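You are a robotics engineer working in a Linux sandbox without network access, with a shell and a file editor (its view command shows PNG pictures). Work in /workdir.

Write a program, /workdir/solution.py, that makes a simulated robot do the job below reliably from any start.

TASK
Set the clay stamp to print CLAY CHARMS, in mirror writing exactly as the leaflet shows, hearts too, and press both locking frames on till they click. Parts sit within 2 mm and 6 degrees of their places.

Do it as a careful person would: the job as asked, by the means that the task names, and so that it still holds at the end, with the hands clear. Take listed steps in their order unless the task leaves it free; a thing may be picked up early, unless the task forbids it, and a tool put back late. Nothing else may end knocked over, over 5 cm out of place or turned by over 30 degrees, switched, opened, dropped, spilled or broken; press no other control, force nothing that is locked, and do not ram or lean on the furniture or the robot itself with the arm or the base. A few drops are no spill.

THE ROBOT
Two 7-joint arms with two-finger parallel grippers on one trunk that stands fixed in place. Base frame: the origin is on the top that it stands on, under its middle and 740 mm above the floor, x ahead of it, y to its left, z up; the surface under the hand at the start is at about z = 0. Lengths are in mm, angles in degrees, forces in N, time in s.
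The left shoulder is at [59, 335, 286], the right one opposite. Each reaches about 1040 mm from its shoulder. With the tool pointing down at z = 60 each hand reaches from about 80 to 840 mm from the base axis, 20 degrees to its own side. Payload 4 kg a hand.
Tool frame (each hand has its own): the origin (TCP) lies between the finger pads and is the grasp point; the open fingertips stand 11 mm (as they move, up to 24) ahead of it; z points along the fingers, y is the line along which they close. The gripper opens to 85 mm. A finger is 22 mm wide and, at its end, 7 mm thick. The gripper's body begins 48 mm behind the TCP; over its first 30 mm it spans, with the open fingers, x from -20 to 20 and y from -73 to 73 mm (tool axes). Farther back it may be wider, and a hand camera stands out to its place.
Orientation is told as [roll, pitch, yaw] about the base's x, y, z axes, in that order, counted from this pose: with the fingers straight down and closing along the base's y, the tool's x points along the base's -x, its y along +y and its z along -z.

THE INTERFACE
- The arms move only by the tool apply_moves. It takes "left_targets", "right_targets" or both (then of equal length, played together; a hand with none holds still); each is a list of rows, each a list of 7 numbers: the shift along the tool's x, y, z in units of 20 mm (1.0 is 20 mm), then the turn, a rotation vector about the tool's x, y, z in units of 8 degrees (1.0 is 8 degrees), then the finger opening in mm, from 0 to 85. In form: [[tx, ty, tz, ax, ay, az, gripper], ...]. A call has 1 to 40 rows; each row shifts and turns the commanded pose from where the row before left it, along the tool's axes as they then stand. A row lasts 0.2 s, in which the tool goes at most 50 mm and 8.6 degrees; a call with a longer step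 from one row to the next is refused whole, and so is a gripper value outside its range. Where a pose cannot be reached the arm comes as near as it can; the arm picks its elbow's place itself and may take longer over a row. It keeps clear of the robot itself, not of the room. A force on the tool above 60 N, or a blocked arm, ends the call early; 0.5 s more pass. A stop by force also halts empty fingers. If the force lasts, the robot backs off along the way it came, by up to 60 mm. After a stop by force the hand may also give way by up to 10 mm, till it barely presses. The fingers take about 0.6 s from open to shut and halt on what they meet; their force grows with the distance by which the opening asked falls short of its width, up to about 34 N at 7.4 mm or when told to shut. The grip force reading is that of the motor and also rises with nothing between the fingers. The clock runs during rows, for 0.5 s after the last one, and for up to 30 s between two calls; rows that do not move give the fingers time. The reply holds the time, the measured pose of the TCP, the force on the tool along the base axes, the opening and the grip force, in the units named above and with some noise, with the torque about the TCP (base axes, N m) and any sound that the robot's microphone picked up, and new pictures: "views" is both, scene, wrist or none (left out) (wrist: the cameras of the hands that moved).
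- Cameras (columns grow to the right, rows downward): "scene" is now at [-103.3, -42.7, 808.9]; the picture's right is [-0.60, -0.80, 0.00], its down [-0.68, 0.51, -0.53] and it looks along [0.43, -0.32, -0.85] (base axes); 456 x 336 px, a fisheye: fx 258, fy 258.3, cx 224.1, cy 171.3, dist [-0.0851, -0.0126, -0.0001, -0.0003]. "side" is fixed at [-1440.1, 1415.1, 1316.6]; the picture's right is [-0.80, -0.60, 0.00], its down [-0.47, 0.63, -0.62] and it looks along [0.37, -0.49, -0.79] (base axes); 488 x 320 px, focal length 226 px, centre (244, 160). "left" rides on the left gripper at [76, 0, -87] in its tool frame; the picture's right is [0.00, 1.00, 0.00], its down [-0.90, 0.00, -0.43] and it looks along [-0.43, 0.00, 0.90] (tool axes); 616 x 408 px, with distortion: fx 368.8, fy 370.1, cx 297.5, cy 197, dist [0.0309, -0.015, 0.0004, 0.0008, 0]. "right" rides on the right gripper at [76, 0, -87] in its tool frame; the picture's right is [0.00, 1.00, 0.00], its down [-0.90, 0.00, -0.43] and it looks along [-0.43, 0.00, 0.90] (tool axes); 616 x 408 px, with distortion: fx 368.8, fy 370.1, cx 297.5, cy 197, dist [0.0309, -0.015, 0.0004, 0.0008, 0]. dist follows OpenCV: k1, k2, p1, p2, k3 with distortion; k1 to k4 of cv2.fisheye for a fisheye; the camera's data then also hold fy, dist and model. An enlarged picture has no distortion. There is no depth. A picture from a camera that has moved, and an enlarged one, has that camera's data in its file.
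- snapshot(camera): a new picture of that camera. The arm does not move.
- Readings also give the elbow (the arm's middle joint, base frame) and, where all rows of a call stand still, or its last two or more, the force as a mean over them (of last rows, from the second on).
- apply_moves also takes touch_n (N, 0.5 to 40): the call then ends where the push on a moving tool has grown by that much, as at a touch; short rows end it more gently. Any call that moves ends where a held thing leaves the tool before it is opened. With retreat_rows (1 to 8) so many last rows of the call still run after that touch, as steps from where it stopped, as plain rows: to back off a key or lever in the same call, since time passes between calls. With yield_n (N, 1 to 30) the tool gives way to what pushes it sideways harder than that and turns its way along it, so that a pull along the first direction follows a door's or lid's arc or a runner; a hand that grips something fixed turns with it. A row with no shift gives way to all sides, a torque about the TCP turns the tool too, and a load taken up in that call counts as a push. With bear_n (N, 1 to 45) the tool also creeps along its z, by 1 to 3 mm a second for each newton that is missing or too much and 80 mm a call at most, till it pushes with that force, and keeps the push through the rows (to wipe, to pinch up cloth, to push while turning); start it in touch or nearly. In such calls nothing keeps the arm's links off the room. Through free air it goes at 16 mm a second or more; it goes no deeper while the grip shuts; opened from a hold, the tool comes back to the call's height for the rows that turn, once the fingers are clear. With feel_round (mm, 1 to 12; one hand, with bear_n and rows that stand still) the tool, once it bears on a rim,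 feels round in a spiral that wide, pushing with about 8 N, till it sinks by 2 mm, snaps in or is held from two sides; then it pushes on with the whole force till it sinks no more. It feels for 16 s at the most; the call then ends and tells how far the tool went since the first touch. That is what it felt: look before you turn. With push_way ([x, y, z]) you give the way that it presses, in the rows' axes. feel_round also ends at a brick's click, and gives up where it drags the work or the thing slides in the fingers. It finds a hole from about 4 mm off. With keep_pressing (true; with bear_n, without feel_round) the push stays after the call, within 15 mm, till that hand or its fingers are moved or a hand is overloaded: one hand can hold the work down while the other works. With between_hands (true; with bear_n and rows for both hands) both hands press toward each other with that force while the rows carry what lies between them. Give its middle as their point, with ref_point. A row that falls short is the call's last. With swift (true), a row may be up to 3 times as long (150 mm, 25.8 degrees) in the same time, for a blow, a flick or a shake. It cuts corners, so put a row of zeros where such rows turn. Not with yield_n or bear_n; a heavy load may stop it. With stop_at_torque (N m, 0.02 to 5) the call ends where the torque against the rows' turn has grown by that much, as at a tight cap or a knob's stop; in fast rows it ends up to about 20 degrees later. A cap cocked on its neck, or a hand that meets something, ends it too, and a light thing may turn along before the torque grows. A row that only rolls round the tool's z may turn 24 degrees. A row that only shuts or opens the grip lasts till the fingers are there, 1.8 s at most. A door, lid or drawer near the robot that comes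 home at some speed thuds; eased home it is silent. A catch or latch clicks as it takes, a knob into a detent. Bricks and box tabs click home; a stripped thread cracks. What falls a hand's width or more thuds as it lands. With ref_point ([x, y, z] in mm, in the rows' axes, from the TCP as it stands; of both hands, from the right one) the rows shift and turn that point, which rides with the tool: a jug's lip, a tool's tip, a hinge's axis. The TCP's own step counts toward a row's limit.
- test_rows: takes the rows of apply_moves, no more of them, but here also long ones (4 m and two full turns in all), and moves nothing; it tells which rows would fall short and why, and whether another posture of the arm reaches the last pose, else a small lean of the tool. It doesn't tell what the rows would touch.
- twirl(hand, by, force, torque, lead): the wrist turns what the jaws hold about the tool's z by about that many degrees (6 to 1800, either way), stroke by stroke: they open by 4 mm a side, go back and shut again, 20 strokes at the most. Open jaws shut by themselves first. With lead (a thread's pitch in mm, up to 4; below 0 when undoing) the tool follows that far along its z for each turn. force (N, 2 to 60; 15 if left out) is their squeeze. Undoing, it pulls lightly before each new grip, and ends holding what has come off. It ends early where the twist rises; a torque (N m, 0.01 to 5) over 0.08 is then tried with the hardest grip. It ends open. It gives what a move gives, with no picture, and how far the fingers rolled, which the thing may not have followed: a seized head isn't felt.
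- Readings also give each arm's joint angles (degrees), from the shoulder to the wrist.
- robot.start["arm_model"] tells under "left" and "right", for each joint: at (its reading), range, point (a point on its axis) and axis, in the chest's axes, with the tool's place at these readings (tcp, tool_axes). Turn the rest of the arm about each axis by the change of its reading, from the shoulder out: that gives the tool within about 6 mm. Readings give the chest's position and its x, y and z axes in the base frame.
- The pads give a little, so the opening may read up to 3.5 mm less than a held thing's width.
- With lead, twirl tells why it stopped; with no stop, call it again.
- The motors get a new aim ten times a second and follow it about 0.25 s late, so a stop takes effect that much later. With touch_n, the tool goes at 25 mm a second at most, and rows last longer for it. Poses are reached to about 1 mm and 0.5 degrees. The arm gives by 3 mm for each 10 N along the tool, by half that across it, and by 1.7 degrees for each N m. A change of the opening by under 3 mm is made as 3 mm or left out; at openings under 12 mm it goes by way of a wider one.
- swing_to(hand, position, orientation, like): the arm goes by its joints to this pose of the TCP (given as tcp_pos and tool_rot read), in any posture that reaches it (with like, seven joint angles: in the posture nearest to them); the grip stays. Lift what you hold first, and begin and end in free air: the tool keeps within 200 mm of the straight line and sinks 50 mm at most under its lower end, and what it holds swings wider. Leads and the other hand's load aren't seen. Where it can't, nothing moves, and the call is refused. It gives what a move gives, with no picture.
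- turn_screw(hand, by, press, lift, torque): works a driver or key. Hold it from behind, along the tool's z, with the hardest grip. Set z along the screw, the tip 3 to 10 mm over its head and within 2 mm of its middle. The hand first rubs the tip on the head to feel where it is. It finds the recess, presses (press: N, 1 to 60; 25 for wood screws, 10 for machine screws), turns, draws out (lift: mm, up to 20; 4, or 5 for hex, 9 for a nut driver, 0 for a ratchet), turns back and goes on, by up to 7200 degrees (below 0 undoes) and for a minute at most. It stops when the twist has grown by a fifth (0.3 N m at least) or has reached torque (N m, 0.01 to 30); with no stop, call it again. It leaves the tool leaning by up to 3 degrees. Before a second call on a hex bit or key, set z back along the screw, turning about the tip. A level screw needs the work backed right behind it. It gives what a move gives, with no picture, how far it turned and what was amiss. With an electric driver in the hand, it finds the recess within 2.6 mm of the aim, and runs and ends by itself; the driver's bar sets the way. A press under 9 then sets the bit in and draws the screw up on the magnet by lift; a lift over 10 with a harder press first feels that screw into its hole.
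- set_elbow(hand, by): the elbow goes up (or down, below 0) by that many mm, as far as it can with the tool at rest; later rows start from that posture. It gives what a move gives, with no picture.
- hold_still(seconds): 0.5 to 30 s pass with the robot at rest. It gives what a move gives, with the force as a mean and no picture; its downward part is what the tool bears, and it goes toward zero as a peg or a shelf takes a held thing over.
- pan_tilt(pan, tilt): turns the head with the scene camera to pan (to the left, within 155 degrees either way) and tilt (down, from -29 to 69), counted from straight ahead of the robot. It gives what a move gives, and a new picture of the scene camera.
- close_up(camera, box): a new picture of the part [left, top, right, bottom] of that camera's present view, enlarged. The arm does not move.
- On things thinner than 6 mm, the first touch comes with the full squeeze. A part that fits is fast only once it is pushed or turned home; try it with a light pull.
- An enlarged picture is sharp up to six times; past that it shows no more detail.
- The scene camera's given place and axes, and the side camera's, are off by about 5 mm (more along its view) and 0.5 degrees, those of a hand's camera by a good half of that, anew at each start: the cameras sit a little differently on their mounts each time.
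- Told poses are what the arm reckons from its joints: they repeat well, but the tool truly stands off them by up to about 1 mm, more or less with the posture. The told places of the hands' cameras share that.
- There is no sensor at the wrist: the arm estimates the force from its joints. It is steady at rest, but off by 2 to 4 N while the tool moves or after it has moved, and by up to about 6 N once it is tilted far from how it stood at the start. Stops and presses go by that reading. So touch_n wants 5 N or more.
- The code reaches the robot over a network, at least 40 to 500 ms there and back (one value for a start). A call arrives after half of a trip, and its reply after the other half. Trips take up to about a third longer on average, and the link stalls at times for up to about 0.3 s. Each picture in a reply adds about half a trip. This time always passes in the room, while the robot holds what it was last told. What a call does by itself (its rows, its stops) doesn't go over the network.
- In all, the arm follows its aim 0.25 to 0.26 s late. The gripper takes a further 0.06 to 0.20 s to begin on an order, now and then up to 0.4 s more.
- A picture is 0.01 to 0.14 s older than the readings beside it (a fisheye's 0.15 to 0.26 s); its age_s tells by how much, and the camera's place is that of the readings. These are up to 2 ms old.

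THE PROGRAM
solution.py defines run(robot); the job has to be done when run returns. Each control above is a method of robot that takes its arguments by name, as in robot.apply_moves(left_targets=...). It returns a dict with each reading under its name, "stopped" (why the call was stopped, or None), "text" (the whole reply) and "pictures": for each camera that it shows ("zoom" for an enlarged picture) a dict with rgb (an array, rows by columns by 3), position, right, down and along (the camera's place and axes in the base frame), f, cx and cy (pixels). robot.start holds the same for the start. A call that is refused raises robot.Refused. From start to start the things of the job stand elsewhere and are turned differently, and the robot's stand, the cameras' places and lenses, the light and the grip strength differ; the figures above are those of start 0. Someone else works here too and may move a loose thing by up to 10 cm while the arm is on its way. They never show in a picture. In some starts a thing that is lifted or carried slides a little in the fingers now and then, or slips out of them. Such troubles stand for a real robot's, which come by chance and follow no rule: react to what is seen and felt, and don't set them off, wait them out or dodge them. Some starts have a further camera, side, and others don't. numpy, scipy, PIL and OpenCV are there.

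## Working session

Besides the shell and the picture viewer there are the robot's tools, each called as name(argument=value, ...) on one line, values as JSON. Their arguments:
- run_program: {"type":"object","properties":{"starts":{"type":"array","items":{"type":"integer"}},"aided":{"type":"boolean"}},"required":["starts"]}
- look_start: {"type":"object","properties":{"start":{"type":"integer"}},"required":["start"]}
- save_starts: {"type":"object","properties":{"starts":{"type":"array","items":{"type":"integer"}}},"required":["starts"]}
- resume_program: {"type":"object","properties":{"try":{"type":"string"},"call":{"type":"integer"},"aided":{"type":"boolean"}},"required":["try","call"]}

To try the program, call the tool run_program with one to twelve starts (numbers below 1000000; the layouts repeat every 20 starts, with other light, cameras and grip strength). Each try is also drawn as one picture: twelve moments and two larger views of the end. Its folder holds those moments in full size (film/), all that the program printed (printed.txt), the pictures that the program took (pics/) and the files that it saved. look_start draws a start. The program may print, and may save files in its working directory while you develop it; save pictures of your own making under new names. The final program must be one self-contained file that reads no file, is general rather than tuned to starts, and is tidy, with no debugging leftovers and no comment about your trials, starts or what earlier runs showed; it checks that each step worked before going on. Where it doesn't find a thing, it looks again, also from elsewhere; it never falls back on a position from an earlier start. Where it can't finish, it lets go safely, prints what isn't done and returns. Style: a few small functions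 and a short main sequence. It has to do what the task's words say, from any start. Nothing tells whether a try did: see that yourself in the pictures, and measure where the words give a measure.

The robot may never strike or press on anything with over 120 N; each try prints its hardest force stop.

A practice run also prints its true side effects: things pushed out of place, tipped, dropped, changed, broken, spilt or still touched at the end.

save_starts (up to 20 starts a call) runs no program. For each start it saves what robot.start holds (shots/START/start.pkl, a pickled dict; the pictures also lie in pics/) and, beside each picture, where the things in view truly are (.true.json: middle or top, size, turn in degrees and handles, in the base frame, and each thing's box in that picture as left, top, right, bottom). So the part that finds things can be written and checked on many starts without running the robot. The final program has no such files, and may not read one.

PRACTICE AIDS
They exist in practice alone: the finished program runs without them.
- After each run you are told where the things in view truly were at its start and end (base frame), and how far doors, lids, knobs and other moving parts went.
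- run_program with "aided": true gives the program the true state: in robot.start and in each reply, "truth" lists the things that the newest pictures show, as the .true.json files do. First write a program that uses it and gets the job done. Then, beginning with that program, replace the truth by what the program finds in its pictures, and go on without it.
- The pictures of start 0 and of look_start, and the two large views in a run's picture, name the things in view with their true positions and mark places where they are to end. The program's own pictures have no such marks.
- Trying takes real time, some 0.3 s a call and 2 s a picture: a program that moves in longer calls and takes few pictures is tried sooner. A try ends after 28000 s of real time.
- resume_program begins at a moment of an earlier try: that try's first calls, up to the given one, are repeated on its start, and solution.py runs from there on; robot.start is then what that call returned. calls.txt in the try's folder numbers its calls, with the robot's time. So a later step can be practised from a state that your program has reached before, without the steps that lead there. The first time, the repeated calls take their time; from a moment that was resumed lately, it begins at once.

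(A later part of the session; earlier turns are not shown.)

```bash
cd /workdir && cat src/a_geom.py src/b_parts.py src/c_view.py src/e_find.py
```

```text
import collections
import functools
import itertools

import cv2
import numpy as np
from scipy.optimize import least_squares
from scipy.spatial import ConvexHull
from scipy.spatial.transform import Rotation


# ---------------------------------------------------------------- poses (4 x 4, mm and degrees)

def pose(at=(0, 0, 0), turn=(0, 0, 0)):
    """A pose from a place and a rotation vector in degrees or a rotation matrix."""
    T = np.eye(4)
    T[:3, 3] = at
    T[:3, :3] = turn if np.ndim(turn) == 2 else cv2.Rodrigues(np.radians(np.array(turn, float)))[0]
    return T


def apply(T, points):
    return np.asarray(points, float) @ T[:3, :3].T + T[:3, 3]


def twist(A, B):
    """The shift and the turn that lead from A to B, in A's axes."""
    D = np.linalg.inv(A) @ B
    return np.r_[D[:3, 3], Rotation.from_matrix(D[:3, :3]).as_rotvec(degrees=True)]


def gap(A, B):
    return np.linalg.norm(A[:3, 3] - B[:3, 3])


def angle(A, B):
    return np.degrees(np.arccos(np.clip(((A[:3, :3] * B[:3, :3]).sum() - 1) / 2, -1, 1)))


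def raised(T, dz):
    return pose((0, 0, dz)) @ T


def heading(T):
    return np.degrees(np.arctan2(T[1, 0] - T[0, 1], T[0, 0] + T[1, 1]))


def tilt(T):
    return np.degrees(np.arccos(np.clip(T[2, 2], -1, 1)))


def level(T, z):
    return pose((T[0, 3], T[1, 3], z), (0, 0, heading(T)))


def rectangle(hx, hy, z, x=0, y=0):
    return [(x + a * hx, y + b * hy, z) for a, b in ((-1, -1), (1, -1), (1, 1), (-1, 1))]


class Solid:
    """A convex body: its corners, its face planes and its edges with the faces beside them."""

    def __init__(self, *rings):
        self.corners = np.array(list(itertools.chain(*rings)), float)
        self.planes = np.unique(ConvexHull(self.corners).equations.round(6), axis=0)
        on = np.abs(self.corners @ self.planes[:, :3].T + self.planes[:, 3]) < 1e-3
        self.edges = [(self.corners[i], self.corners[j])
                      for i, j in itertools.combinations(range(len(on)), 2) if (on[i] & on[j]).sum() == 2]

    def distance(self, points):
        """How far the points lie outside (a lower bound), negative inside."""
        return (points @ self.planes[:, :3].T + self.planes[:, 3]).max(-1)

    def skin(self, spacing):
        """Points on the edges and under the faces, about that far apart."""
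        low, high = self.corners.min(0), self.corners.max(0)
        grid = np.stack(np.meshgrid(*(np.arange(a, b, spacing) for a, b in zip(low, high))), -1).reshape(-1, 3)
        lines = [np.linspace(a, b, int(np.linalg.norm(b - a) / spacing) + 2) for a, b in self.edges]
        return np.concatenate([grid[np.abs(self.distance(grid) + spacing / 2) <= spacing / 2], *lines])

    def hides(self, points, eye, margin=-0.03):
        """Which of the points the body, grown by the margin, hides from the eye."""
        start = points @ self.planes[:, :3].T + self.planes[:, 3] - margin
        slope = (eye - points) @ self.planes[:, :3].T
        cross = -start / np.where(np.abs(slope) < 1e-9, 1e-9, slope)
        enter = np.where(slope < 0, cross, 0).max(1)
        leave = np.where(slope >= 0, cross, 1).min(1)
        return np.maximum(enter, 0) < np.minimum(leave, 1)


def box(hx, hy, z0, z1, x=0, y=0):
    return Solid(rectangle(hx, hy, z0, x, y), rectangle(hx, hy, z1, x, y))


def loop(points):
    return list(zip(points, points[1:] + points[:1]))


class Shape:
    """What a part looks like: sample points on its edges, and the solids that hide them."""

    def __init__(self, edges, solids, spacing):
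        self.solids, points, ways = solids, [], []
        for a, b in np.array(edges, float):
            length = np.linalg.norm(b - a)
            n = int(length / spacing + 0.3)
            points += [a + (b - a) * (i + 1) / (n + 1) for i in range(n)]
            ways += [(b - a) / length] * n
        self.points, self.ways = np.array(points), np.array(ways)


# ---------------------------------------------------------------- the parts, each with its origin under its middle

TABLE_Z, BOARD_Z, PLATE_THICK, POCKET_DEPTH = 0.0, 9.0, 18.0, 10.0
PITCH, ROW_Y, PIN_X = 23.5, 26.0, 79.25

# The leaflet's view from above, upper row first, from left to right; "*" is a heart.
LAYOUT = ("*YALC*", "SMRAHC")
SLOTS = list(itertools.product(range(2), range(6)))
SYMMETRIC = "HS"

FOOT = Solid(rectangle(8.8, 11.3, 0), rectangle(10, 12.5, 1.2), rectangle(10, 12.5, 10))
BODY = Solid(rectangle(10, 9.5, 10), rectangle(10, 9.5, 24.8), rectangle(8.8, 8.3, 26))
STAMP = Shape(FOOT.edges + BODY.edges, [FOOT, BODY], 2.0)
HEAD = box(10, 9.5, 10, 28)
STAMP_CORNERS = np.concatenate([FOOT.corners, BODY.corners])
STAMP_MIDDLE = np.array([0, 0, 14.0])

PLATE_BULK = box(90, 52, 0, PLATE_THICK)
PLATE = Shape(loop(rectangle(90, 52, PLATE_THICK))
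              + [e for y in (-ROW_Y, ROW_Y) for e in loop(rectangle(70.25, 14, PLATE_THICK, 0, y))], [], 2.5)
PLATE_ENDS = Shape([((s * x, y - h, PLATE_THICK), (s * x, y + h, PLATE_THICK))
                    for s in (-1, 1) for x, y, h in ((90, 0, 52), (70.25, ROW_Y, 14), (70.25, -ROW_Y, 14))], [], 2.5)
PINS = [box(3, 3, PLATE_THICK, PLATE_THICK + 8, x, y) for x in (-PIN_X, PIN_X) for y in (-ROW_Y, ROW_Y)]

FRAME_BULK = box(87.25, 16, 0, 10)
FRAME = Shape(FRAME_BULK.edges + box(70.25, 10.4, 0, 10).edges,
              [b for s in (-1, 1) for b in (box(87.25, 2.8, 0, 10, 0, 13.2 * s), box(8.5, 16, 0, 10, 78.75 * s))], 2.5)

BOARD_BULK = box(400, 150, 0, BOARD_Z)
BOARD = Shape(loop(rectangle(400, 150, BOARD_Z)), [], 10)

# The mirrored letters as strokes of 2.5 mm, and the heart's outline.
STROKES = {
    "A": [[(-5.4, -5.9), (0, 5.9), (5.4, -5.9)], [(-3.5, -1.8), (3.5, -1.8)]],
    "C": [[(-4.6, 4.3), (-1.5, 5.8), (1.6, 5.6), (4.2, 3.4), (5.1, 0), (4.2, -3.4), (1.6, -5.6), (-1.5, -5.8),
           (-4.6, -4.3)]],
    "E": [[(-4.3, 5.9), (4.3, 5.9), (4.3, -5.9), (-4.3, -5.9)], [(4.3, 0), (-2.5, 0)]],
    "H": [[(-4.6, -5.9), (-4.6, 5.9)], [(4.6, -5.9), (4.6, 5.9)], [(-4.6, 0), (4.6, 0)]],
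    "L": [[(3.9, 5.9), (3.9, -5.9), (-4.6, -5.9)]],
    "M": [[(-5.4, -5.9), (-5.4, 5.9), (0, -1.7), (5.4, 5.9), (5.4, -5.9)]],
    "R": [[(4.3, -5.9), (4.3, 5.9), (-1.3, 5.9), (-3.7, 4.8), (-4.5, 2.7), (-3.6, 0.8), (-1.2, -0.3), (4.3, -0.3)],
          [(-0.3, -0.3), (-4.9, -5.9)]],
    "S": [[(-4.2, 4.3), (-1.6, 5.7), (1.3, 5.8), (3.8, 4.4), (4.5, 2.6), (2.8, 0.6), (-2.8, -0.6), (-4.5, -2.6),
           (-3.8, -4.4), (-1.3, -5.8), (1.6, -5.7), (4.2, -4.3)]],
    "T": [[(-5.4, 5.9), (5.4, 5.9)], [(0, 5.9), (0, -5.9)]],
    "Y": [[(-5.4, 5.9), (0, 0), (5.4, 5.9)], [(0, 0), (0, -5.9)]],
    "*": [[(0, 3.4), (1.5, 5.5), (3.3, 6), (5.3, 5.3), (6.6, 3), (6.3, 1), (4.8, -1.2), (1.2, -4.5), (0, -6.4),
           (-1.2, -4.5), (-4.8, -1.2), (-6.3, 1), (-6.6, 3), (-5.3, 5.3), (-3.3, 6), (-1.5, 5.5)]],
}


# ---------------------------------------------------------------- pictures and edge fitting

class View:
    """An undistorted picture with its camera; `clear` marks the pixels that the fingers leave free."""

    def __init__(self, picture, mount):
        self.rgb = np.asarray(picture["rgb"], np.float32)
        self.log = np.log(cv2.GaussianBlur(self.rgb, (0, 0), 0.7) + 12)
        axes = np.column_stack([picture[k] for k in ("right", "down", "along")])
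        self.told = pose(picture["position"], Rotation.from_matrix(axes).as_matrix())
        self.f, self.centre = picture["f"], np.array([picture["cx"], picture["cy"]]) - 0.5
        self.clear = np.pad(np.ones(np.subtract(self.rgb.shape[:2], 8), np.uint8), 4)
        self.mount(mount)

    def mount(self, mount):
        self.pose = self.told @ mount
        self.eye = self.pose[:3, 3]

    def project(self, points):
        c = (points - self.eye) @ self.pose[:3, :3]
        return c[..., :2] / np.maximum(c[..., 2:], 1) * self.f + self.centre

    def locate(self, pixels, z):
        """Where the pixels' rays meet the height z."""
        xy = (np.asarray(pixels, float) - self.centre) / self.f
        rays = np.concatenate([xy, np.ones_like(xy[..., :1])], -1) @ self.pose[:3, :3].T
        return self.eye + rays * (z - self.eye[2]) / np.minimum(rays[..., 2:], -1e-3)

    def scale(self, point):
        """Pixels to the millimetre at a point."""
        return self.f / max((point - self.eye) @ self.pose[:3, 2], 20)

    def cover(self, points):
        """Marks the outline of the points as hidden."""
        outline = cv2.convexHull(np.clip(self.project(points), -9000, 9000).round().astype(np.int32))
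        cv2.fillConvexPoly(self.clear, outline, 0)
        cv2.polylines(self.clear, [outline], True, 0, int(self.f / 45))

    def shows(self, points, blinds=()):
        """Which points are in sight; `blinds` are (pose, solid) pairs that may stand in the way."""
        seen = sample(self.clear, self.project(points)) > 0
        for T, solid in blinds:
            back = np.linalg.inv(T)
            seen &= ~solid.hides(apply(back, points), apply(back, self.eye), 0.7)
        return seen


def sample(image, uv):
    """The image at pixel positions of any array shape."""
    flat = np.asarray(uv, np.float32).reshape(-1, 2)
    flat = np.pad(flat, ((0, -len(flat) % 1024), (0, 0))).reshape(-1, 1024, 2)
    out = cv2.remap(image, flat, None, cv2.INTER_LINEAR, borderMode=cv2.BORDER_REPLICATE)
    return out.reshape(-1, *image.shape[2:])[:uv[..., 0].size].reshape(*uv.shape[:-1], *image.shape[2:])


def visible_edges(view, shape, T, blinds=()):
    """The edge samples in sight, with their pixels and the normals of the edges there."""
    eye = apply(np.linalg.inv(T), view.eye)
    seen = view.shows(apply(T, shape.points), blinds)
    for solid in shape.solids:
        seen &= ~solid.hides(shape.points, eye)
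    points = shape.points[seen]
    uv = view.project(apply(T, points))
    along = view.project(apply(T, points + shape.ways[seen] * 0.5)) - uv
    along /= np.maximum(np.linalg.norm(along, axis=1, keepdims=True), 1e-6)
    return points, uv, along[:, ::-1] * (1, -1)


def edge_offsets(view, uv, normal, reach, spread):
    """For each sample, how far along its normal the likeliest colour step lies, and how clear it is."""
    steps = np.arange(-int(reach) - 2, int(reach) + 3)
    across = uv[:, None] + normal[:, None] * steps[:, None]
    along = normal[:, ::-1] * (1, -1)
    profile = sum(sample(view.log, across + along[:, None] * s * spread) for s in (-1, -0.5, 0, 0.5, 1)) / 5
    slope = np.linalg.norm(profile[:, 2:] - profile[:, :-2], axis=2) / 2
    before, here, after = slope[:, :-2], slope[:, 1:-1], slope[:, 2:]
    clear = np.where((here >= before) & (here > after), here ** 2 / (here ** 2 + 0.03 ** 2), 0)
    offset = steps[2:-2] + 0.5 * (after - before) / np.maximum(2 * here - before - after, 1e-6)
    best = (clear * here ** 0.25 * np.exp(-2 * (offset / reach) ** 2)).argmax(1)[:, None]
    return np.take_along_axis(offset, best, 1)[:, 0], np.take_along_axis(clear, best, 1)[:, 0]


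def fit(views, shape, T, reaches, free=(50, 50, 50, 30, 30, 30), blinds=()):
    """Moves a shape till its edges lie on the pictures' edges, searching `reaches` mm in turn.

    `free` is how far each of its six freedoms is expected to go. Returns the pose and the
    share of the visible edge samples that found an edge.
    """
    prior, stiff = T, np.diag(1 / np.square(free))
    for reach in reaches:
        rows, misses, weights, widths = [], [], [], []
        for view in views:
            points, uv, normal = visible_edges(view, shape, T, blinds)
            if len(points) < 12:
                continue
            scale = view.scale(apply(T, points.mean(0)))
            width = max(reach * scale, 2.0)
            offset, clear = edge_offsets(view, uv, normal, width, min(0.6 * scale, 4))
            moved = [view.project(apply(T @ pose(d[:3], d[3:]), points)) for d in np.eye(6) * 0.01]
            rows.append(np.stack([((m - uv) * normal).sum(1) * 100 for m in moved], 1))
            misses.append(offset), weights.append(clear), widths.append(np.full(len(uv), width))
        if not rows:
            return T, 0.0
        J, miss, clear, width = map(np.concatenate, (rows, misses, weights, widths))
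        step, off = np.zeros(6), twist(prior, T)
        for soft in (0.7, 0.45, 0.3, 0.25):
            w = clear / (1 + ((miss - J @ step) / (soft * width)) ** 2) ** 2 / width ** 2
            step = np.linalg.solve(J.T @ (J * w[:, None]) + stiff, J.T @ (w * miss) - stiff @ off)
        T = T @ pose(step[:3], step[3:])
    return T, float(np.mean(clear * (np.abs(miss - J @ step) < 0.4 * width)))


def best_fit(views, shape, guesses, *args, **options):
    return max((fit(views, shape, T, *args, **options) for T in guesses), key=lambda found: found[1])


def shifted(T, xs, ys=(0,), zs=(0,)):
    return [T @ pose(shift) for shift in itertools.product(xs, ys, zs)]


# ---------------------------------------------------------------- finding things in pictures

AREA_LOW, AREA_HIGH = np.array([0, -390]), np.array([1080, 400])
CELLS = np.mgrid[AREA_LOW[0]:AREA_HIGH[0]:2, AREA_LOW[1]:AREA_HIGH[1]:2].transpose(1, 2, 0).astype(float)

# Warmth (log of red over blue) beside that of the grey table.
CREAM, TAN = 0.16, 0.5


def warmth(log):
    return log[..., 0] - log[..., 2]


def ramp(x, zero, one):
    return np.clip((x - zero) / (one - zero), 0, 1).astype(np.float32)


def top_view(views, z):
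    """The plane at height z in log colours, each cell from the steepest view of it; nan where unseen."""
    points = np.dstack([CELLS, np.full(CELLS.shape[:2], z)])
    out, nearest = np.full(points.shape, np.nan, np.float32), np.full(points.shape[:2], np.inf)
    for view in views:
        distance = np.linalg.norm(CELLS - view.eye[:2], axis=2)
        better = view.shows(points) & (distance < nearest)
        out[better], nearest[better] = sample(view.log, view.project(points[better])), distance[better]
    return out


def best_place(likeness, rings, turns):
    """The place and turn at which nested rectangles (half sizes and weight) match a map best."""
    n = int(np.hypot(*rings[0][:2]) / 2) + 1
    grid, best = np.mgrid[-n:n + 1, -n:n + 1].transpose(1, 2, 0) * 2.0, []
    for turn in turns:
        x, y = np.abs(grid @ pose(turn=(0, 0, turn))[:2, :2]).transpose(2, 0, 1)
        kernel = np.zeros(x.shape, np.float32)
        for hx, hy, weight in rings:
            kernel[(x <= hx) & (y <= hy)] = weight
        kernel /= np.where(kernel > 0, kernel[kernel > 0].sum(), -kernel[kernel < 0].sum())
        score = cv2.filter2D(np.nan_to_num(likeness), -1, kernel, borderType=cv2.BORDER_CONSTANT)
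        best.append((score.max(), turn, *CELLS.reshape(-1, 2)[score.argmax()]))
    score, turn, x, y = max(best)
    return pose((x, y, 0), (0, 0, turn)), score


def covered(xy, T, hx, hy):
    """Which places lie under a rectangle."""
    return (np.abs((xy - T[:2, 3]) @ level(T, 0)[:2, :2]) < (hx, hy)).all(-1)


def boardlike(top, grey):
    return ramp(np.abs(warmth(top) - grey - TAN), 0.3, 0.12)


def find_board(views, grey):
    T, score = best_place(boardlike(top_view(views, BOARD_Z), grey), [(416, 166, -1), (400, 150, 1), (380, 130, 0)],
                          np.arange(-20, 21, 2))
    if score < 0.3:
        raise Trouble("the board is not in sight")
    return level(fit(views, BOARD, T, (10, 6, 4, 3), (30, 30, 0.1, 0.01, 0.01, 5))[0], TABLE_Z)


def find_leaflet(views, grey):
    """The corner of the leaflet's easel that is nearest to the work; the easel lies beyond and right of it."""
    top = top_view(views, TABLE_Z)
    white = (top[..., 1] > np.nanmedian(top[..., 1]) + 0.18) & (np.abs(warmth(top) - grey - 0.06) < 0.06)
    white &= (CELLS[..., 0] > 300) & (CELLS[..., 1] < -150)
    white = cv2.morphologyEx(white.astype(np.uint8), cv2.MORPH_OPEN, np.ones((3, 3)))
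    _, labels, stats, _ = cv2.connectedComponentsWithStats(white)
    paper = CELLS[white.astype(bool) & (np.maximum(*stats[:, 2:4].T) > 40)[labels]]
    return np.array([paper[:, 0].min(), paper[:, 1].max()]) if len(paper) else (np.inf, 0)


def find_plate(views, grey, turn):
    """The plate's rough pose, turned by less than a right angle from the given heading."""
    top = top_view(views, BOARD_Z + PLATE_THICK)
    T, score = best_place(1 - boardlike(top, grey), [(102, 64, -1), (90, 52, 1)], turn + np.arange(-90, 90, 4))
    if score < 0.3:
        raise Trouble("the plate is not in sight")
    return raised(T, BOARD_Z)


def find_frames(views, grey, taken, floor):
    """The rough poses of the frames that lie outside the taken cells, each on the floor at its place."""
    top, frames = top_view(views, BOARD_Z + 6), []
    orange = ramp(warmth(top) - grey, 0.62, 0.8) * ramp(top[..., 0] - top[..., 1], 0.3, 0.45)
    orange[taken] = 0
    for _ in range(2):
        T, score = best_place(orange, [(97, 25, -1), (87, 16, 1), (68, 8, -1)], np.arange(-90, 90, 2))
        orange[covered(CELLS, T, 93, 21)] = 0
        if score > 0.25:
            ray = min((view.eye - T[:3, 3] for view in views), key=np.linalg.norm)
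            T = pose(ray / ray[2] * (floor(T[:3, 3]) - BOARD_Z)) @ raised(T, BOARD_Z)
            frames.append(best_fit(views, FRAME, shifted(T, (-3, 3), (-2, 0, 2)), (3, 3, 2, 2), (9, 9, 1, 1, 3, 4))[0])
    return frames


def stamp_spots(views, grey, taken):
    """Places where something cream of about a stamp's size lies."""
    top = top_view(views, 28)
    bright = ramp(top[..., 1] - np.nanmedian(top[..., 1][boardlike(top, grey) > 0.5]), 0.15, 0.4)
    cream = np.nan_to_num(bright * ramp(np.abs(warmth(top) - grey - CREAM - 0.02), 0.15, 0.08))
    cream[taken] = 0
    spots = []
    for _ in range(30):
        score = cv2.GaussianBlur(cream, (0, 0), 3)
        if score.max() < 0.17:
            break
        spots.append(np.r_[CELLS.reshape(-1, 2)[score.argmax()], 28])
        cream[np.linalg.norm(CELLS - spots[-1][:2], axis=2) < 16] = 0
    return spots
```

```bash
cd /workdir && cat src/d_hand.py src/f_stamp.py
```

```text
# ---------------------------------------------------------------- the working (left) hand

DOWN = pose(turn=(0, 180, 0))
CAMERA = pose((76, 0, -87), (0, -25.5, 0)) @ pose(turn=(0, 0, 90))
SHOULDER, UPPER_ARM, FOREARM, WRIST = np.array([59.0, 335.0, 286.0]), 421.0, 314.5, 309.5
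NEAREST, FARTHEST = 268.0, 724.0
CLEAR_Z = 58.0


class Trouble(Exception):
    """A step did not go as planned."""


def tip(opening):
    """How far the fingertips stand ahead of the TCP."""
    return 11.4 + 54.3 * (np.sqrt(1 - ((opening / 2 - 5) / 57.15) ** 2) - 0.755)


@functools.lru_cache(None)
def finger_solids(opening):
    z, y, solids = tip(opening), opening / 2, []
    for s in (-1, 1):
        solids += [box(11, 3.5, z - 38, z, 0, s * (y + 3.5)),
                   Solid(rectangle(7, 2, z - 11, 0, s * (y + 8)), rectangle(8, 6, z - 18, 0, s * (y + 10)),
                         rectangle(8, 9, z - 40, 0, s * (y + 11))),
                   Solid(rectangle(19, 7, z - 41, 0, s * (y + 8)), rectangle(20, 12, -68, 0, s * 15)),
                   Solid(rectangle(8, 7, z - 40, 0, s * (y + 27)), rectangle(8, 12, z - 80, 0, s * (y * 0.4 + 46)))]
    return solids


@functools.lru_cache(None)
def hand_points(opening):
    """Points on the fingers, their linkage, the gripper's body, the wrist and the camera."""
    body = [box(20, 58 + 0.18 * opening, -80, -48), box(40, 60, -150, -78), box(47, 47, -350, -150),
            Solid(rectangle(26, 26, -72, 76), rectangle(45, 26, -130, 60))]
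    return np.concatenate([s.skin(5) for s in finger_solids(opening)] + [s.skin(14) for s in body])


def backed(T, mm=45):
    return T @ pose((0, 0, -mm))


def leaflet_height(xy, corner):
    """A generous bound on the height of the leaflet, which leans away from its near corner."""
    return np.where(xy[..., 0] > corner[0] - 10, np.clip(1.5 * (corner[1] + 8 - xy[..., 1]), 0, 290), 0)


def posture(T):
    """The arm's joint angles for a tool pose, with the elbow up."""
    wrist = apply(T, (0, 0, -WRIST)) - SHOULDER
    d = np.clip(np.linalg.norm(wrist), 120, UPPER_ARM + FOREARM - 1)
    azimuth, rise = np.arctan2(wrist[1], wrist[0]), np.arctan2(wrist[2], np.hypot(*wrist[:2]))
    q2 = np.pi / 2 - rise - np.arccos((UPPER_ARM ** 2 + d ** 2 - FOREARM ** 2) / (2 * UPPER_ARM * d))
    q4 = np.arccos((d ** 2 - UPPER_ARM ** 2 - FOREARM ** 2) / (2 * UPPER_ARM * FOREARM))
    forearm = pose(turn=(0, 0, np.degrees(azimuth))) @ pose(turn=(0, np.degrees(q2 + q4), 0))
    R = forearm[:3, :3].T @ T[:3, :3]
    q5, q6, q7 = np.arctan2(R[1, 2], R[0, 2]), np.arccos(np.clip(R[2, 2], -1, 1)), np.arctan2(-R[2, 1], R[2, 0])
    return np.degrees([-azimuth, q2, 0, q4, q5, q6, q7])


def reachable(T):
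    """Whether the arm holds this pose with room in every joint."""
    if not NEAREST <= np.linalg.norm(apply(T, (0, 0, -WRIST)) - SHOULDER) <= FARTHEST:
        return False
    q = posture(T)
    return abs(q[4]) < 110 and 16 < q[5] < 108 and abs(q[6]) < 160


def pulled_in(T):
    """The pose, shifted level with the table till the wrist is within the arm's range."""
    wrist = apply(T, (0, 0, -WRIST)) - SHOULDER
    radius = np.hypot(*wrist[:2])
    low, high = (np.sqrt(max(r ** 2 - wrist[2] ** 2, 1)) for r in (NEAREST, FARTHEST))
    return pose((*(wrist[:2] * (np.clip(radius, low, high) / radius - 1)), 0)) @ T


def off_mast(T):
    """The pose, shifted away from the head's mast till the hand can spin freely."""
    return pose((*(T[:2, 3] * max(0, 140 / np.hypot(*T[:2, 3]) - 1)), 0)) @ T


def tool_pose(at, spin, lean=(0, 0, 0)):
    return pose(at, lean) @ pose(turn=(0, 0, spin)) @ DOWN


def line(start, goal, step=40.0):
    """Poses along the straight way, each a row apart."""
    d = twist(start, goal)
    n = int(max(1, np.ceil(np.linalg.norm(d[:3]) / step), np.ceil(np.linalg.norm(d[3:]) / 8)))
    return [start @ pose(d[:3] * i / n, d[3:] * i / n) for i in range(1, n + 1)]


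def told_pose(reply, side):
    turn = Rotation.from_euler("xyz", reply[side + "_tool_rot"], degrees=True).as_matrix()
    return pose(reply[side + "_tcp_pos"], turn) @ DOWN


def tool_at(start, side, joints):
    """The tool's pose at these joint angles."""
    model = start["arm_model"][side]
    T = pose(start["chest position"], np.array(start["chest axes"]).T)
    for now, then, point, axis in zip(joints, model["at"], model["point"], model["axis"]):
        T = T @ pose(point, np.multiply(axis, now - then)) @ pose(np.negative(point))
    return T @ pose(model["tcp"], np.array(model["tool_axes"]).T)


Load = collections.namedtuple("Load", "shape grasp width home")


class Hand:
    """Moves the left hand, keeps its readings and takes its pictures."""

    def __init__(self, robot):
        self.robot, self.mount, self.opening, self.load = robot, np.eye(4), 85, None
        self.clear_z, self.leaflet, self.heard = CLEAR_Z, (np.inf, 0), ""
        self.read(robot.start)
        self.aim, self.trust = self.tool, 1

    def read(self, reply):
        self.reply, self.tool, self.width = reply, told_pose(reply, "left"), reply["left_grip_width"]
        self.heard += str(reply.get("heard") or "")

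    def follow(self, path, still=0, **options):
        """Plays the poses as rows. Returns whether the last one was reached."""
        rows = []
        for T in path + [path[-1] if path else self.aim] * still:
            rows.append([*(twist(self.aim, T) / (20, 20, 20, 8, 8, 8)).tolist(), float(self.opening)])
            self.aim = T
        self.read(self.robot.apply_moves(left_targets=rows, views="none", **options))
        if self.reply["stopped"] or "short by" in self.reply["text"] or "bear_n" in options:
            self.aim, self.trust = self.tool, 1
            return False
        return True

    def glide(self, path):
        """Moves through free air, where the readings also tell what the arm is really aiming at."""
        for part in np.array_split(path, len(path) // 12 + 1):
            self.mind_elbow()
            if not self.follow(list(part), still=1):
                raise Trouble(self.reply["stopped"] or "a pose was out of reach")
        self.trust = min(self.trust + 1, 8)
        drift = twist(self.aim, self.tool)
        drift /= self.trust if np.abs(drift).max() < 2 else 1.3
        self.aim = self.aim @ pose(drift[:3], drift[3:])

    def mind_elbow(self):
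        """Keeps the elbow up, wherever the hand has room for that."""
        if abs(self.reply["left_joint angles"][2]) > 28 and gap(self.lifted(self.aim), self.aim) < 3:
            self.read(self.robot.set_elbow(hand="left", by=300))

    def feel(self, goal, force):
        """Goes straight to the goal, slowly, and stops at a touch. Returns whether it got there."""
        return self.follow(line(self.aim, goal, max(4, gap(self.aim, goal) / 36)), touch_n=force)

    def press(self, force, **options):
        """Pushes straight down."""
        self.follow([], still=5, bear_n=force, push_way=(-self.aim[2, :3]).tolist(), **options)

    def grip(self, opening):
        """Sets the fingers and waits till they are there."""
        self.opening = opening
        self.follow([], still=2)

    def holds(self):
        return bool(self.load) and self.width > 12

    def lifted(self, T):
        """The pose, raised till the hand and its load pass over everything on the table."""
        points = apply(T, hand_points(max(self.opening, 20)))
        if self.load:
            points = np.concatenate([points, apply(T @ np.linalg.inv(self.load.grasp), self.load.shape.points)])
        floor = np.maximum(self.clear_z, leaflet_height(points, self.leaflet) + 10)
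        return raised(T, max(0, (floor - points[:, 2]).max()))

    def rise(self):
        high = pulled_in(self.lifted(self.aim))
        if gap(self.aim, high) > 1:
            self.glide(line(self.aim, high, 20))

    def travel(self, goal, opening=None):
        """Up, across and down to the goal. A long way across turns every joint evenly."""
        self.rise()
        self.opening = self.opening if opening is None else opening
        path, end = [self.aim], pulled_in(self.lifted(goal))
        if gap(self.aim, end) > 70 or angle(self.aim, end) > 10:
            first, last = np.array(self.reply["left_joint angles"]), posture(end)
            for joints in np.linspace(first, last, int(np.abs(last - first).max() / 6) + 2)[1:-1]:
                T = tool_at(self.robot.start, "left", joints)
                path += line(path[-1], pulled_in(self.lifted(off_mast(T))), 48)
        self.glide(path[1:] + line(path[-1], end, 25) + line(end, goal, 20))

    def hover(self, goal, opening=None):
        """Travels as near to the goal as the arm's range and the things below allow."""
        self.travel(pulled_in(self.lifted(goal)), opening)

    def look(self, at=None, half=None):
        """A picture from the hand: all of its view, or `half` mm around a point."""
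        left, top, right, bottom = 0, 0, 616, 408
        if at is not None:
            own = self.robot.start["pictures"]["left"]
            c = apply(np.linalg.inv(self.tool @ CAMERA @ self.mount), at)
            depth = max(c[2], 50)
            h = np.clip(half * own["f"] / depth, 35, 204)
            u = np.clip(own["cx"] + own["f"] * c[0] / depth, 1.5 * h, right - 1.5 * h)
            v = np.clip(own["cy"] + own["f"] * c[1] / depth, h, bottom - h)
            left, top, right, bottom = (int(round(x)) for x in (u - 1.5 * h, v - h, u + 1.5 * h, v + h))
        picture = self.robot.close_up(camera="left", box=[left, top, right, bottom])["pictures"]["zoom"]
        view = View(picture, self.mount)
        view.tool = view.told @ np.linalg.inv(CAMERA)
        for solid in finger_solids(round(self.width)):
            view.cover(apply(view.tool, solid.corners))
        return view


def park_right_arm(robot):
    """Raises the right hand high above the work, turning the elbow no farther outward."""
    reply, here = robot.start, told_pose(robot.start, "right")
    if here[1, 3] < -240:
        path = [here] + line(here, pose((0, -220 - here[1, 3], 30)) @ here, 25)
        rows = [[*(twist(a, b) / (20, 20, 20, 8, 8, 8)).tolist(), 85.0] for a, b in zip(path, path[1:])]
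        reply = robot.apply_moves(right_targets=rows, views="none")
    joints = [0.0, 8.0, -12.0, 35.0, 0.0, 50.0, reply["right_joint angles"][6]]
    T = tool_at(robot.start, "right", joints)
    angles = Rotation.from_matrix((T @ DOWN)[:3, :3]).as_euler("xyz", degrees=True)
    robot.swing_to(hand="right", position=T[:3, 3].tolist(), orientation=angles.tolist(), like=joints)


# ---------------------------------------------------------------- reading stamps

Stamp = collections.namedtuple("Stamp", "pose glyph")

LEVELS = np.array([TABLE_Z, BOARD_Z, BOARD_Z + PLATE_THICK - POCKET_DEPTH, BOARD_Z + PLATE_THICK])
UPRIGHT, LYING = [(0, 0, 0)], [(0, 90, 0), (101.5, 0, 0), (0, -90, 0), (-101.5, 0, 0)]
TIPPED = [(18, 0, 0), (-18, 0, 0), (0, 15, 0), (0, -15, 0)]
LEANING = [(a, 0, 0) for a in (20, 45, 70, 180)] + [(0, a, 0) for a in (20, 45, 70)]


def middle(T):
    return apply(T, STAMP_MIDDLE)


def resting(at, spin, rest):
    """A stamp with its middle over a point and its lowest corner at that point's height."""
    T = pose((*at[:2], 0), (0, 0, spin)) @ pose(turn=rest) @ pose(-STAMP_MIDDLE)
    return raised(T, at[2] - apply(T, STAMP_CORNERS)[:, 2].min())


def settled(T):
    """Where a stamp that is let go ends up: one that is only tipped drops onto its foot."""
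    return level(T, apply(T, STAMP_CORNERS)[:, 2].min()) if tilt(T) < 25 else T


@functools.lru_cache(None)
def glyph_image(glyph):
    """A stamp's top at 2 pixels to the millimetre, rows along its x and columns along its y."""
    image = np.full((36 * 8, 34 * 8), 255, np.uint8)
    lines = [np.round(np.array(stroke)[:, ::-1] * 16 + (135.5, 143.5)).astype(np.int32) for stroke in STROKES[glyph]]
    if glyph == "*":
        cv2.fillPoly(image, lines, 0)
    cv2.polylines(image, lines, False, 0, 4 if glyph == "*" else 42)
    return cv2.GaussianBlur(cv2.resize(image, (34, 36), interpolation=cv2.INTER_AREA).astype(np.float32), (0, 0), 1)


def read_glyph(view, T, turns, reach):
    """The glyph, pose and score that match a stamp's top best, within `reach` mm of T and at one of the turns."""
    n, best = int(2 * reach), []
    grid = np.mgrid[-17.5 - n:18 + n, -16.5 - n:17 + n, 54.4:55].reshape(3, 36 + 2 * n, -1).transpose(1, 2, 0) / 2
    green = cv2.GaussianBlur(view.rgb[..., 1], (0, 0), 0.3 * view.scale(T[:3, 3]))
    for turn in turns:
        turned = T @ pose(turn=(0, 0, turn))
        patch = sample(green, view.project(apply(turned, grid)))
        for glyph in STROKES:
            _, score, _, (y, x) = cv2.minMaxLoc(cv2.matchTemplate(patch, glyph_image(glyph), cv2.TM_CCOEFF_NORMED))
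            best.append((score, glyph, turn, (x - n) / 2, (y - n) / 2))
    score, glyph, turn, x, y = max(best)
    return glyph, T @ pose(turn=(0, 0, turn)) @ pose((x, y, 0)), score


def face_points(solid, chosen):
    """Points spread over a solid's big faces, with their normals."""
    out = []
    for plane in solid.planes[np.abs(solid.planes[:, :3]).max(1) > 0.99]:
        corners = solid.corners[np.abs(solid.corners @ plane[:3] + plane[3]) < 1e-3]
        if chosen(plane):
            out += [np.r_[corners.mean(0) * (1 - k) + c * k, plane[:3]] for c in corners for k in (0.35, 0.75)]
    return np.array(out)


FACES = [(CREAM, face_points(BODY, lambda plane: abs(plane[2]) < 0.5)),
         (TAN, face_points(FOOT, lambda plane: plane[2] < 0.5))]


def colour_match(view, T, grey, shifts=np.zeros((1, 2))):
    """How well the faces in sight show the body's and the foot's colours, for each shift in the picture."""
    total, count = 0, 1e-6
    for colour, faces in FACES:
        points = apply(T, faces[:, :3])
        facing = ((faces[:, 3:] @ T[:3, :3].T) * (view.eye - points)).sum(1) / np.linalg.norm(view.eye - points[0])
        seen = warmth(sample(view.log, view.project(points)[:, None] + shifts)) - grey
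        total = total + np.maximum(facing, 0) @ ramp(np.abs(seen - colour - 0.02), 0.17, 0.08)
        count += np.maximum(facing, 0).sum()
    return total / count


def tumbled_guesses(view, at, grey):
    """The likeliest ways for a stamp to lie near a point, by edges and colours."""
    scale, guesses = view.scale(at), []
    shifts = np.mgrid[-9:10:1.5, -9:10:1.5].reshape(2, -1).T * scale
    smooth = cv2.GaussianBlur(view.log, (0, 0), 0.7 * scale)
    slopes = np.dstack([cv2.Sobel(smooth, -1, *d) * scale / 8 for d in ((1, 0), (0, 1))])
    for rest, spin in itertools.product(UPRIGHT + LYING[:2] + LEANING, range(0, 360, 15)):
        T = pose(at, (0, 0, spin)) @ pose(turn=rest) @ pose(-STAMP_MIDDLE)
        _, uv, normal = visible_edges(view, STAMP, T)
        if len(uv) > 30:
            g = sample(slopes[..., [1, 4]], uv[::2, None] + shifts)
            across = np.abs((g * normal[::2, None]).sum(2))
            edges = (across ** 2 / (np.linalg.norm(g, axis=2) ** 2 + 0.03 ** 2)).mean(0)
            score = edges + 0.5 * colour_match(view, T, grey, shifts)
            shift = view.pose[:3, :2] @ shifts[score.argmax()] / scale
            guesses.append((score.max(), len(guesses), pose(shift) @ T))
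    return [T for _, _, T in sorted(guesses, reverse=True)[:12]]


def glyph_match(view, T):
    """A gain if the stamp's top faces the camera and shows a glyph there, a loss if it shows none."""
    to_eye = view.eye - middle(T)
    return read_glyph(view, T, (0, 180), 0.5)[2] - 0.75 if T[:3, 2] @ to_eye > 0.5 * np.linalg.norm(to_eye) else 0


def examine(views, at, grey, blinds):
    """The stamp near a point, or None. Its glyph is None unless it stands upright. A second view tells its depth."""
    view = views[0]

    def likeliest(views, guesses, reaches):
        tries = [fit(views, STAMP, T, reaches, (9, 9, 9, 15, 15, 15), blinds) for T in guesses]
        tries = [(T, quality + glyph_match(views[-1], T)) for T, quality in tries]
        return max(tries, key=lambda found: found[1] + 0.5 * colour_match(view, found[0], grey)[0])

    _, T, _ = read_glyph(view, pose(at - STAMP_MIDDLE), range(0, 360, 6), 13)
    T, quality = likeliest([view], [T @ pose(turn=(0, 0, a)) for a in (-10, 0, 10)], (2.5, 2, 1.5, 1, 0.7, 0.5))
    if quality < 0.8:
        T, quality = likeliest([view], [T, *tumbled_guesses(view, at, grey)], (3, 2.5, 2, 1.5, 1, 0.7, 0.5))
    if quality > 0.5 and len(views) > 1:
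        along_ray = [pose((middle(T) - view.eye) * k) @ T for k in np.linspace(-0.15, 0.15, 21)]
        T, quality = likeliest(views, along_ray, (1.5, 1.2, 1.2))
    if quality < 0.55:
        return None
    if tilt(T) > 8:
        return Stamp(T, None)
    glyph, read, score = read_glyph(view, T, (0, 180), 1.5)
    return Stamp(pose(T[:3, 3], read[:3, :3]), glyph if score > 0.8 else None)
```

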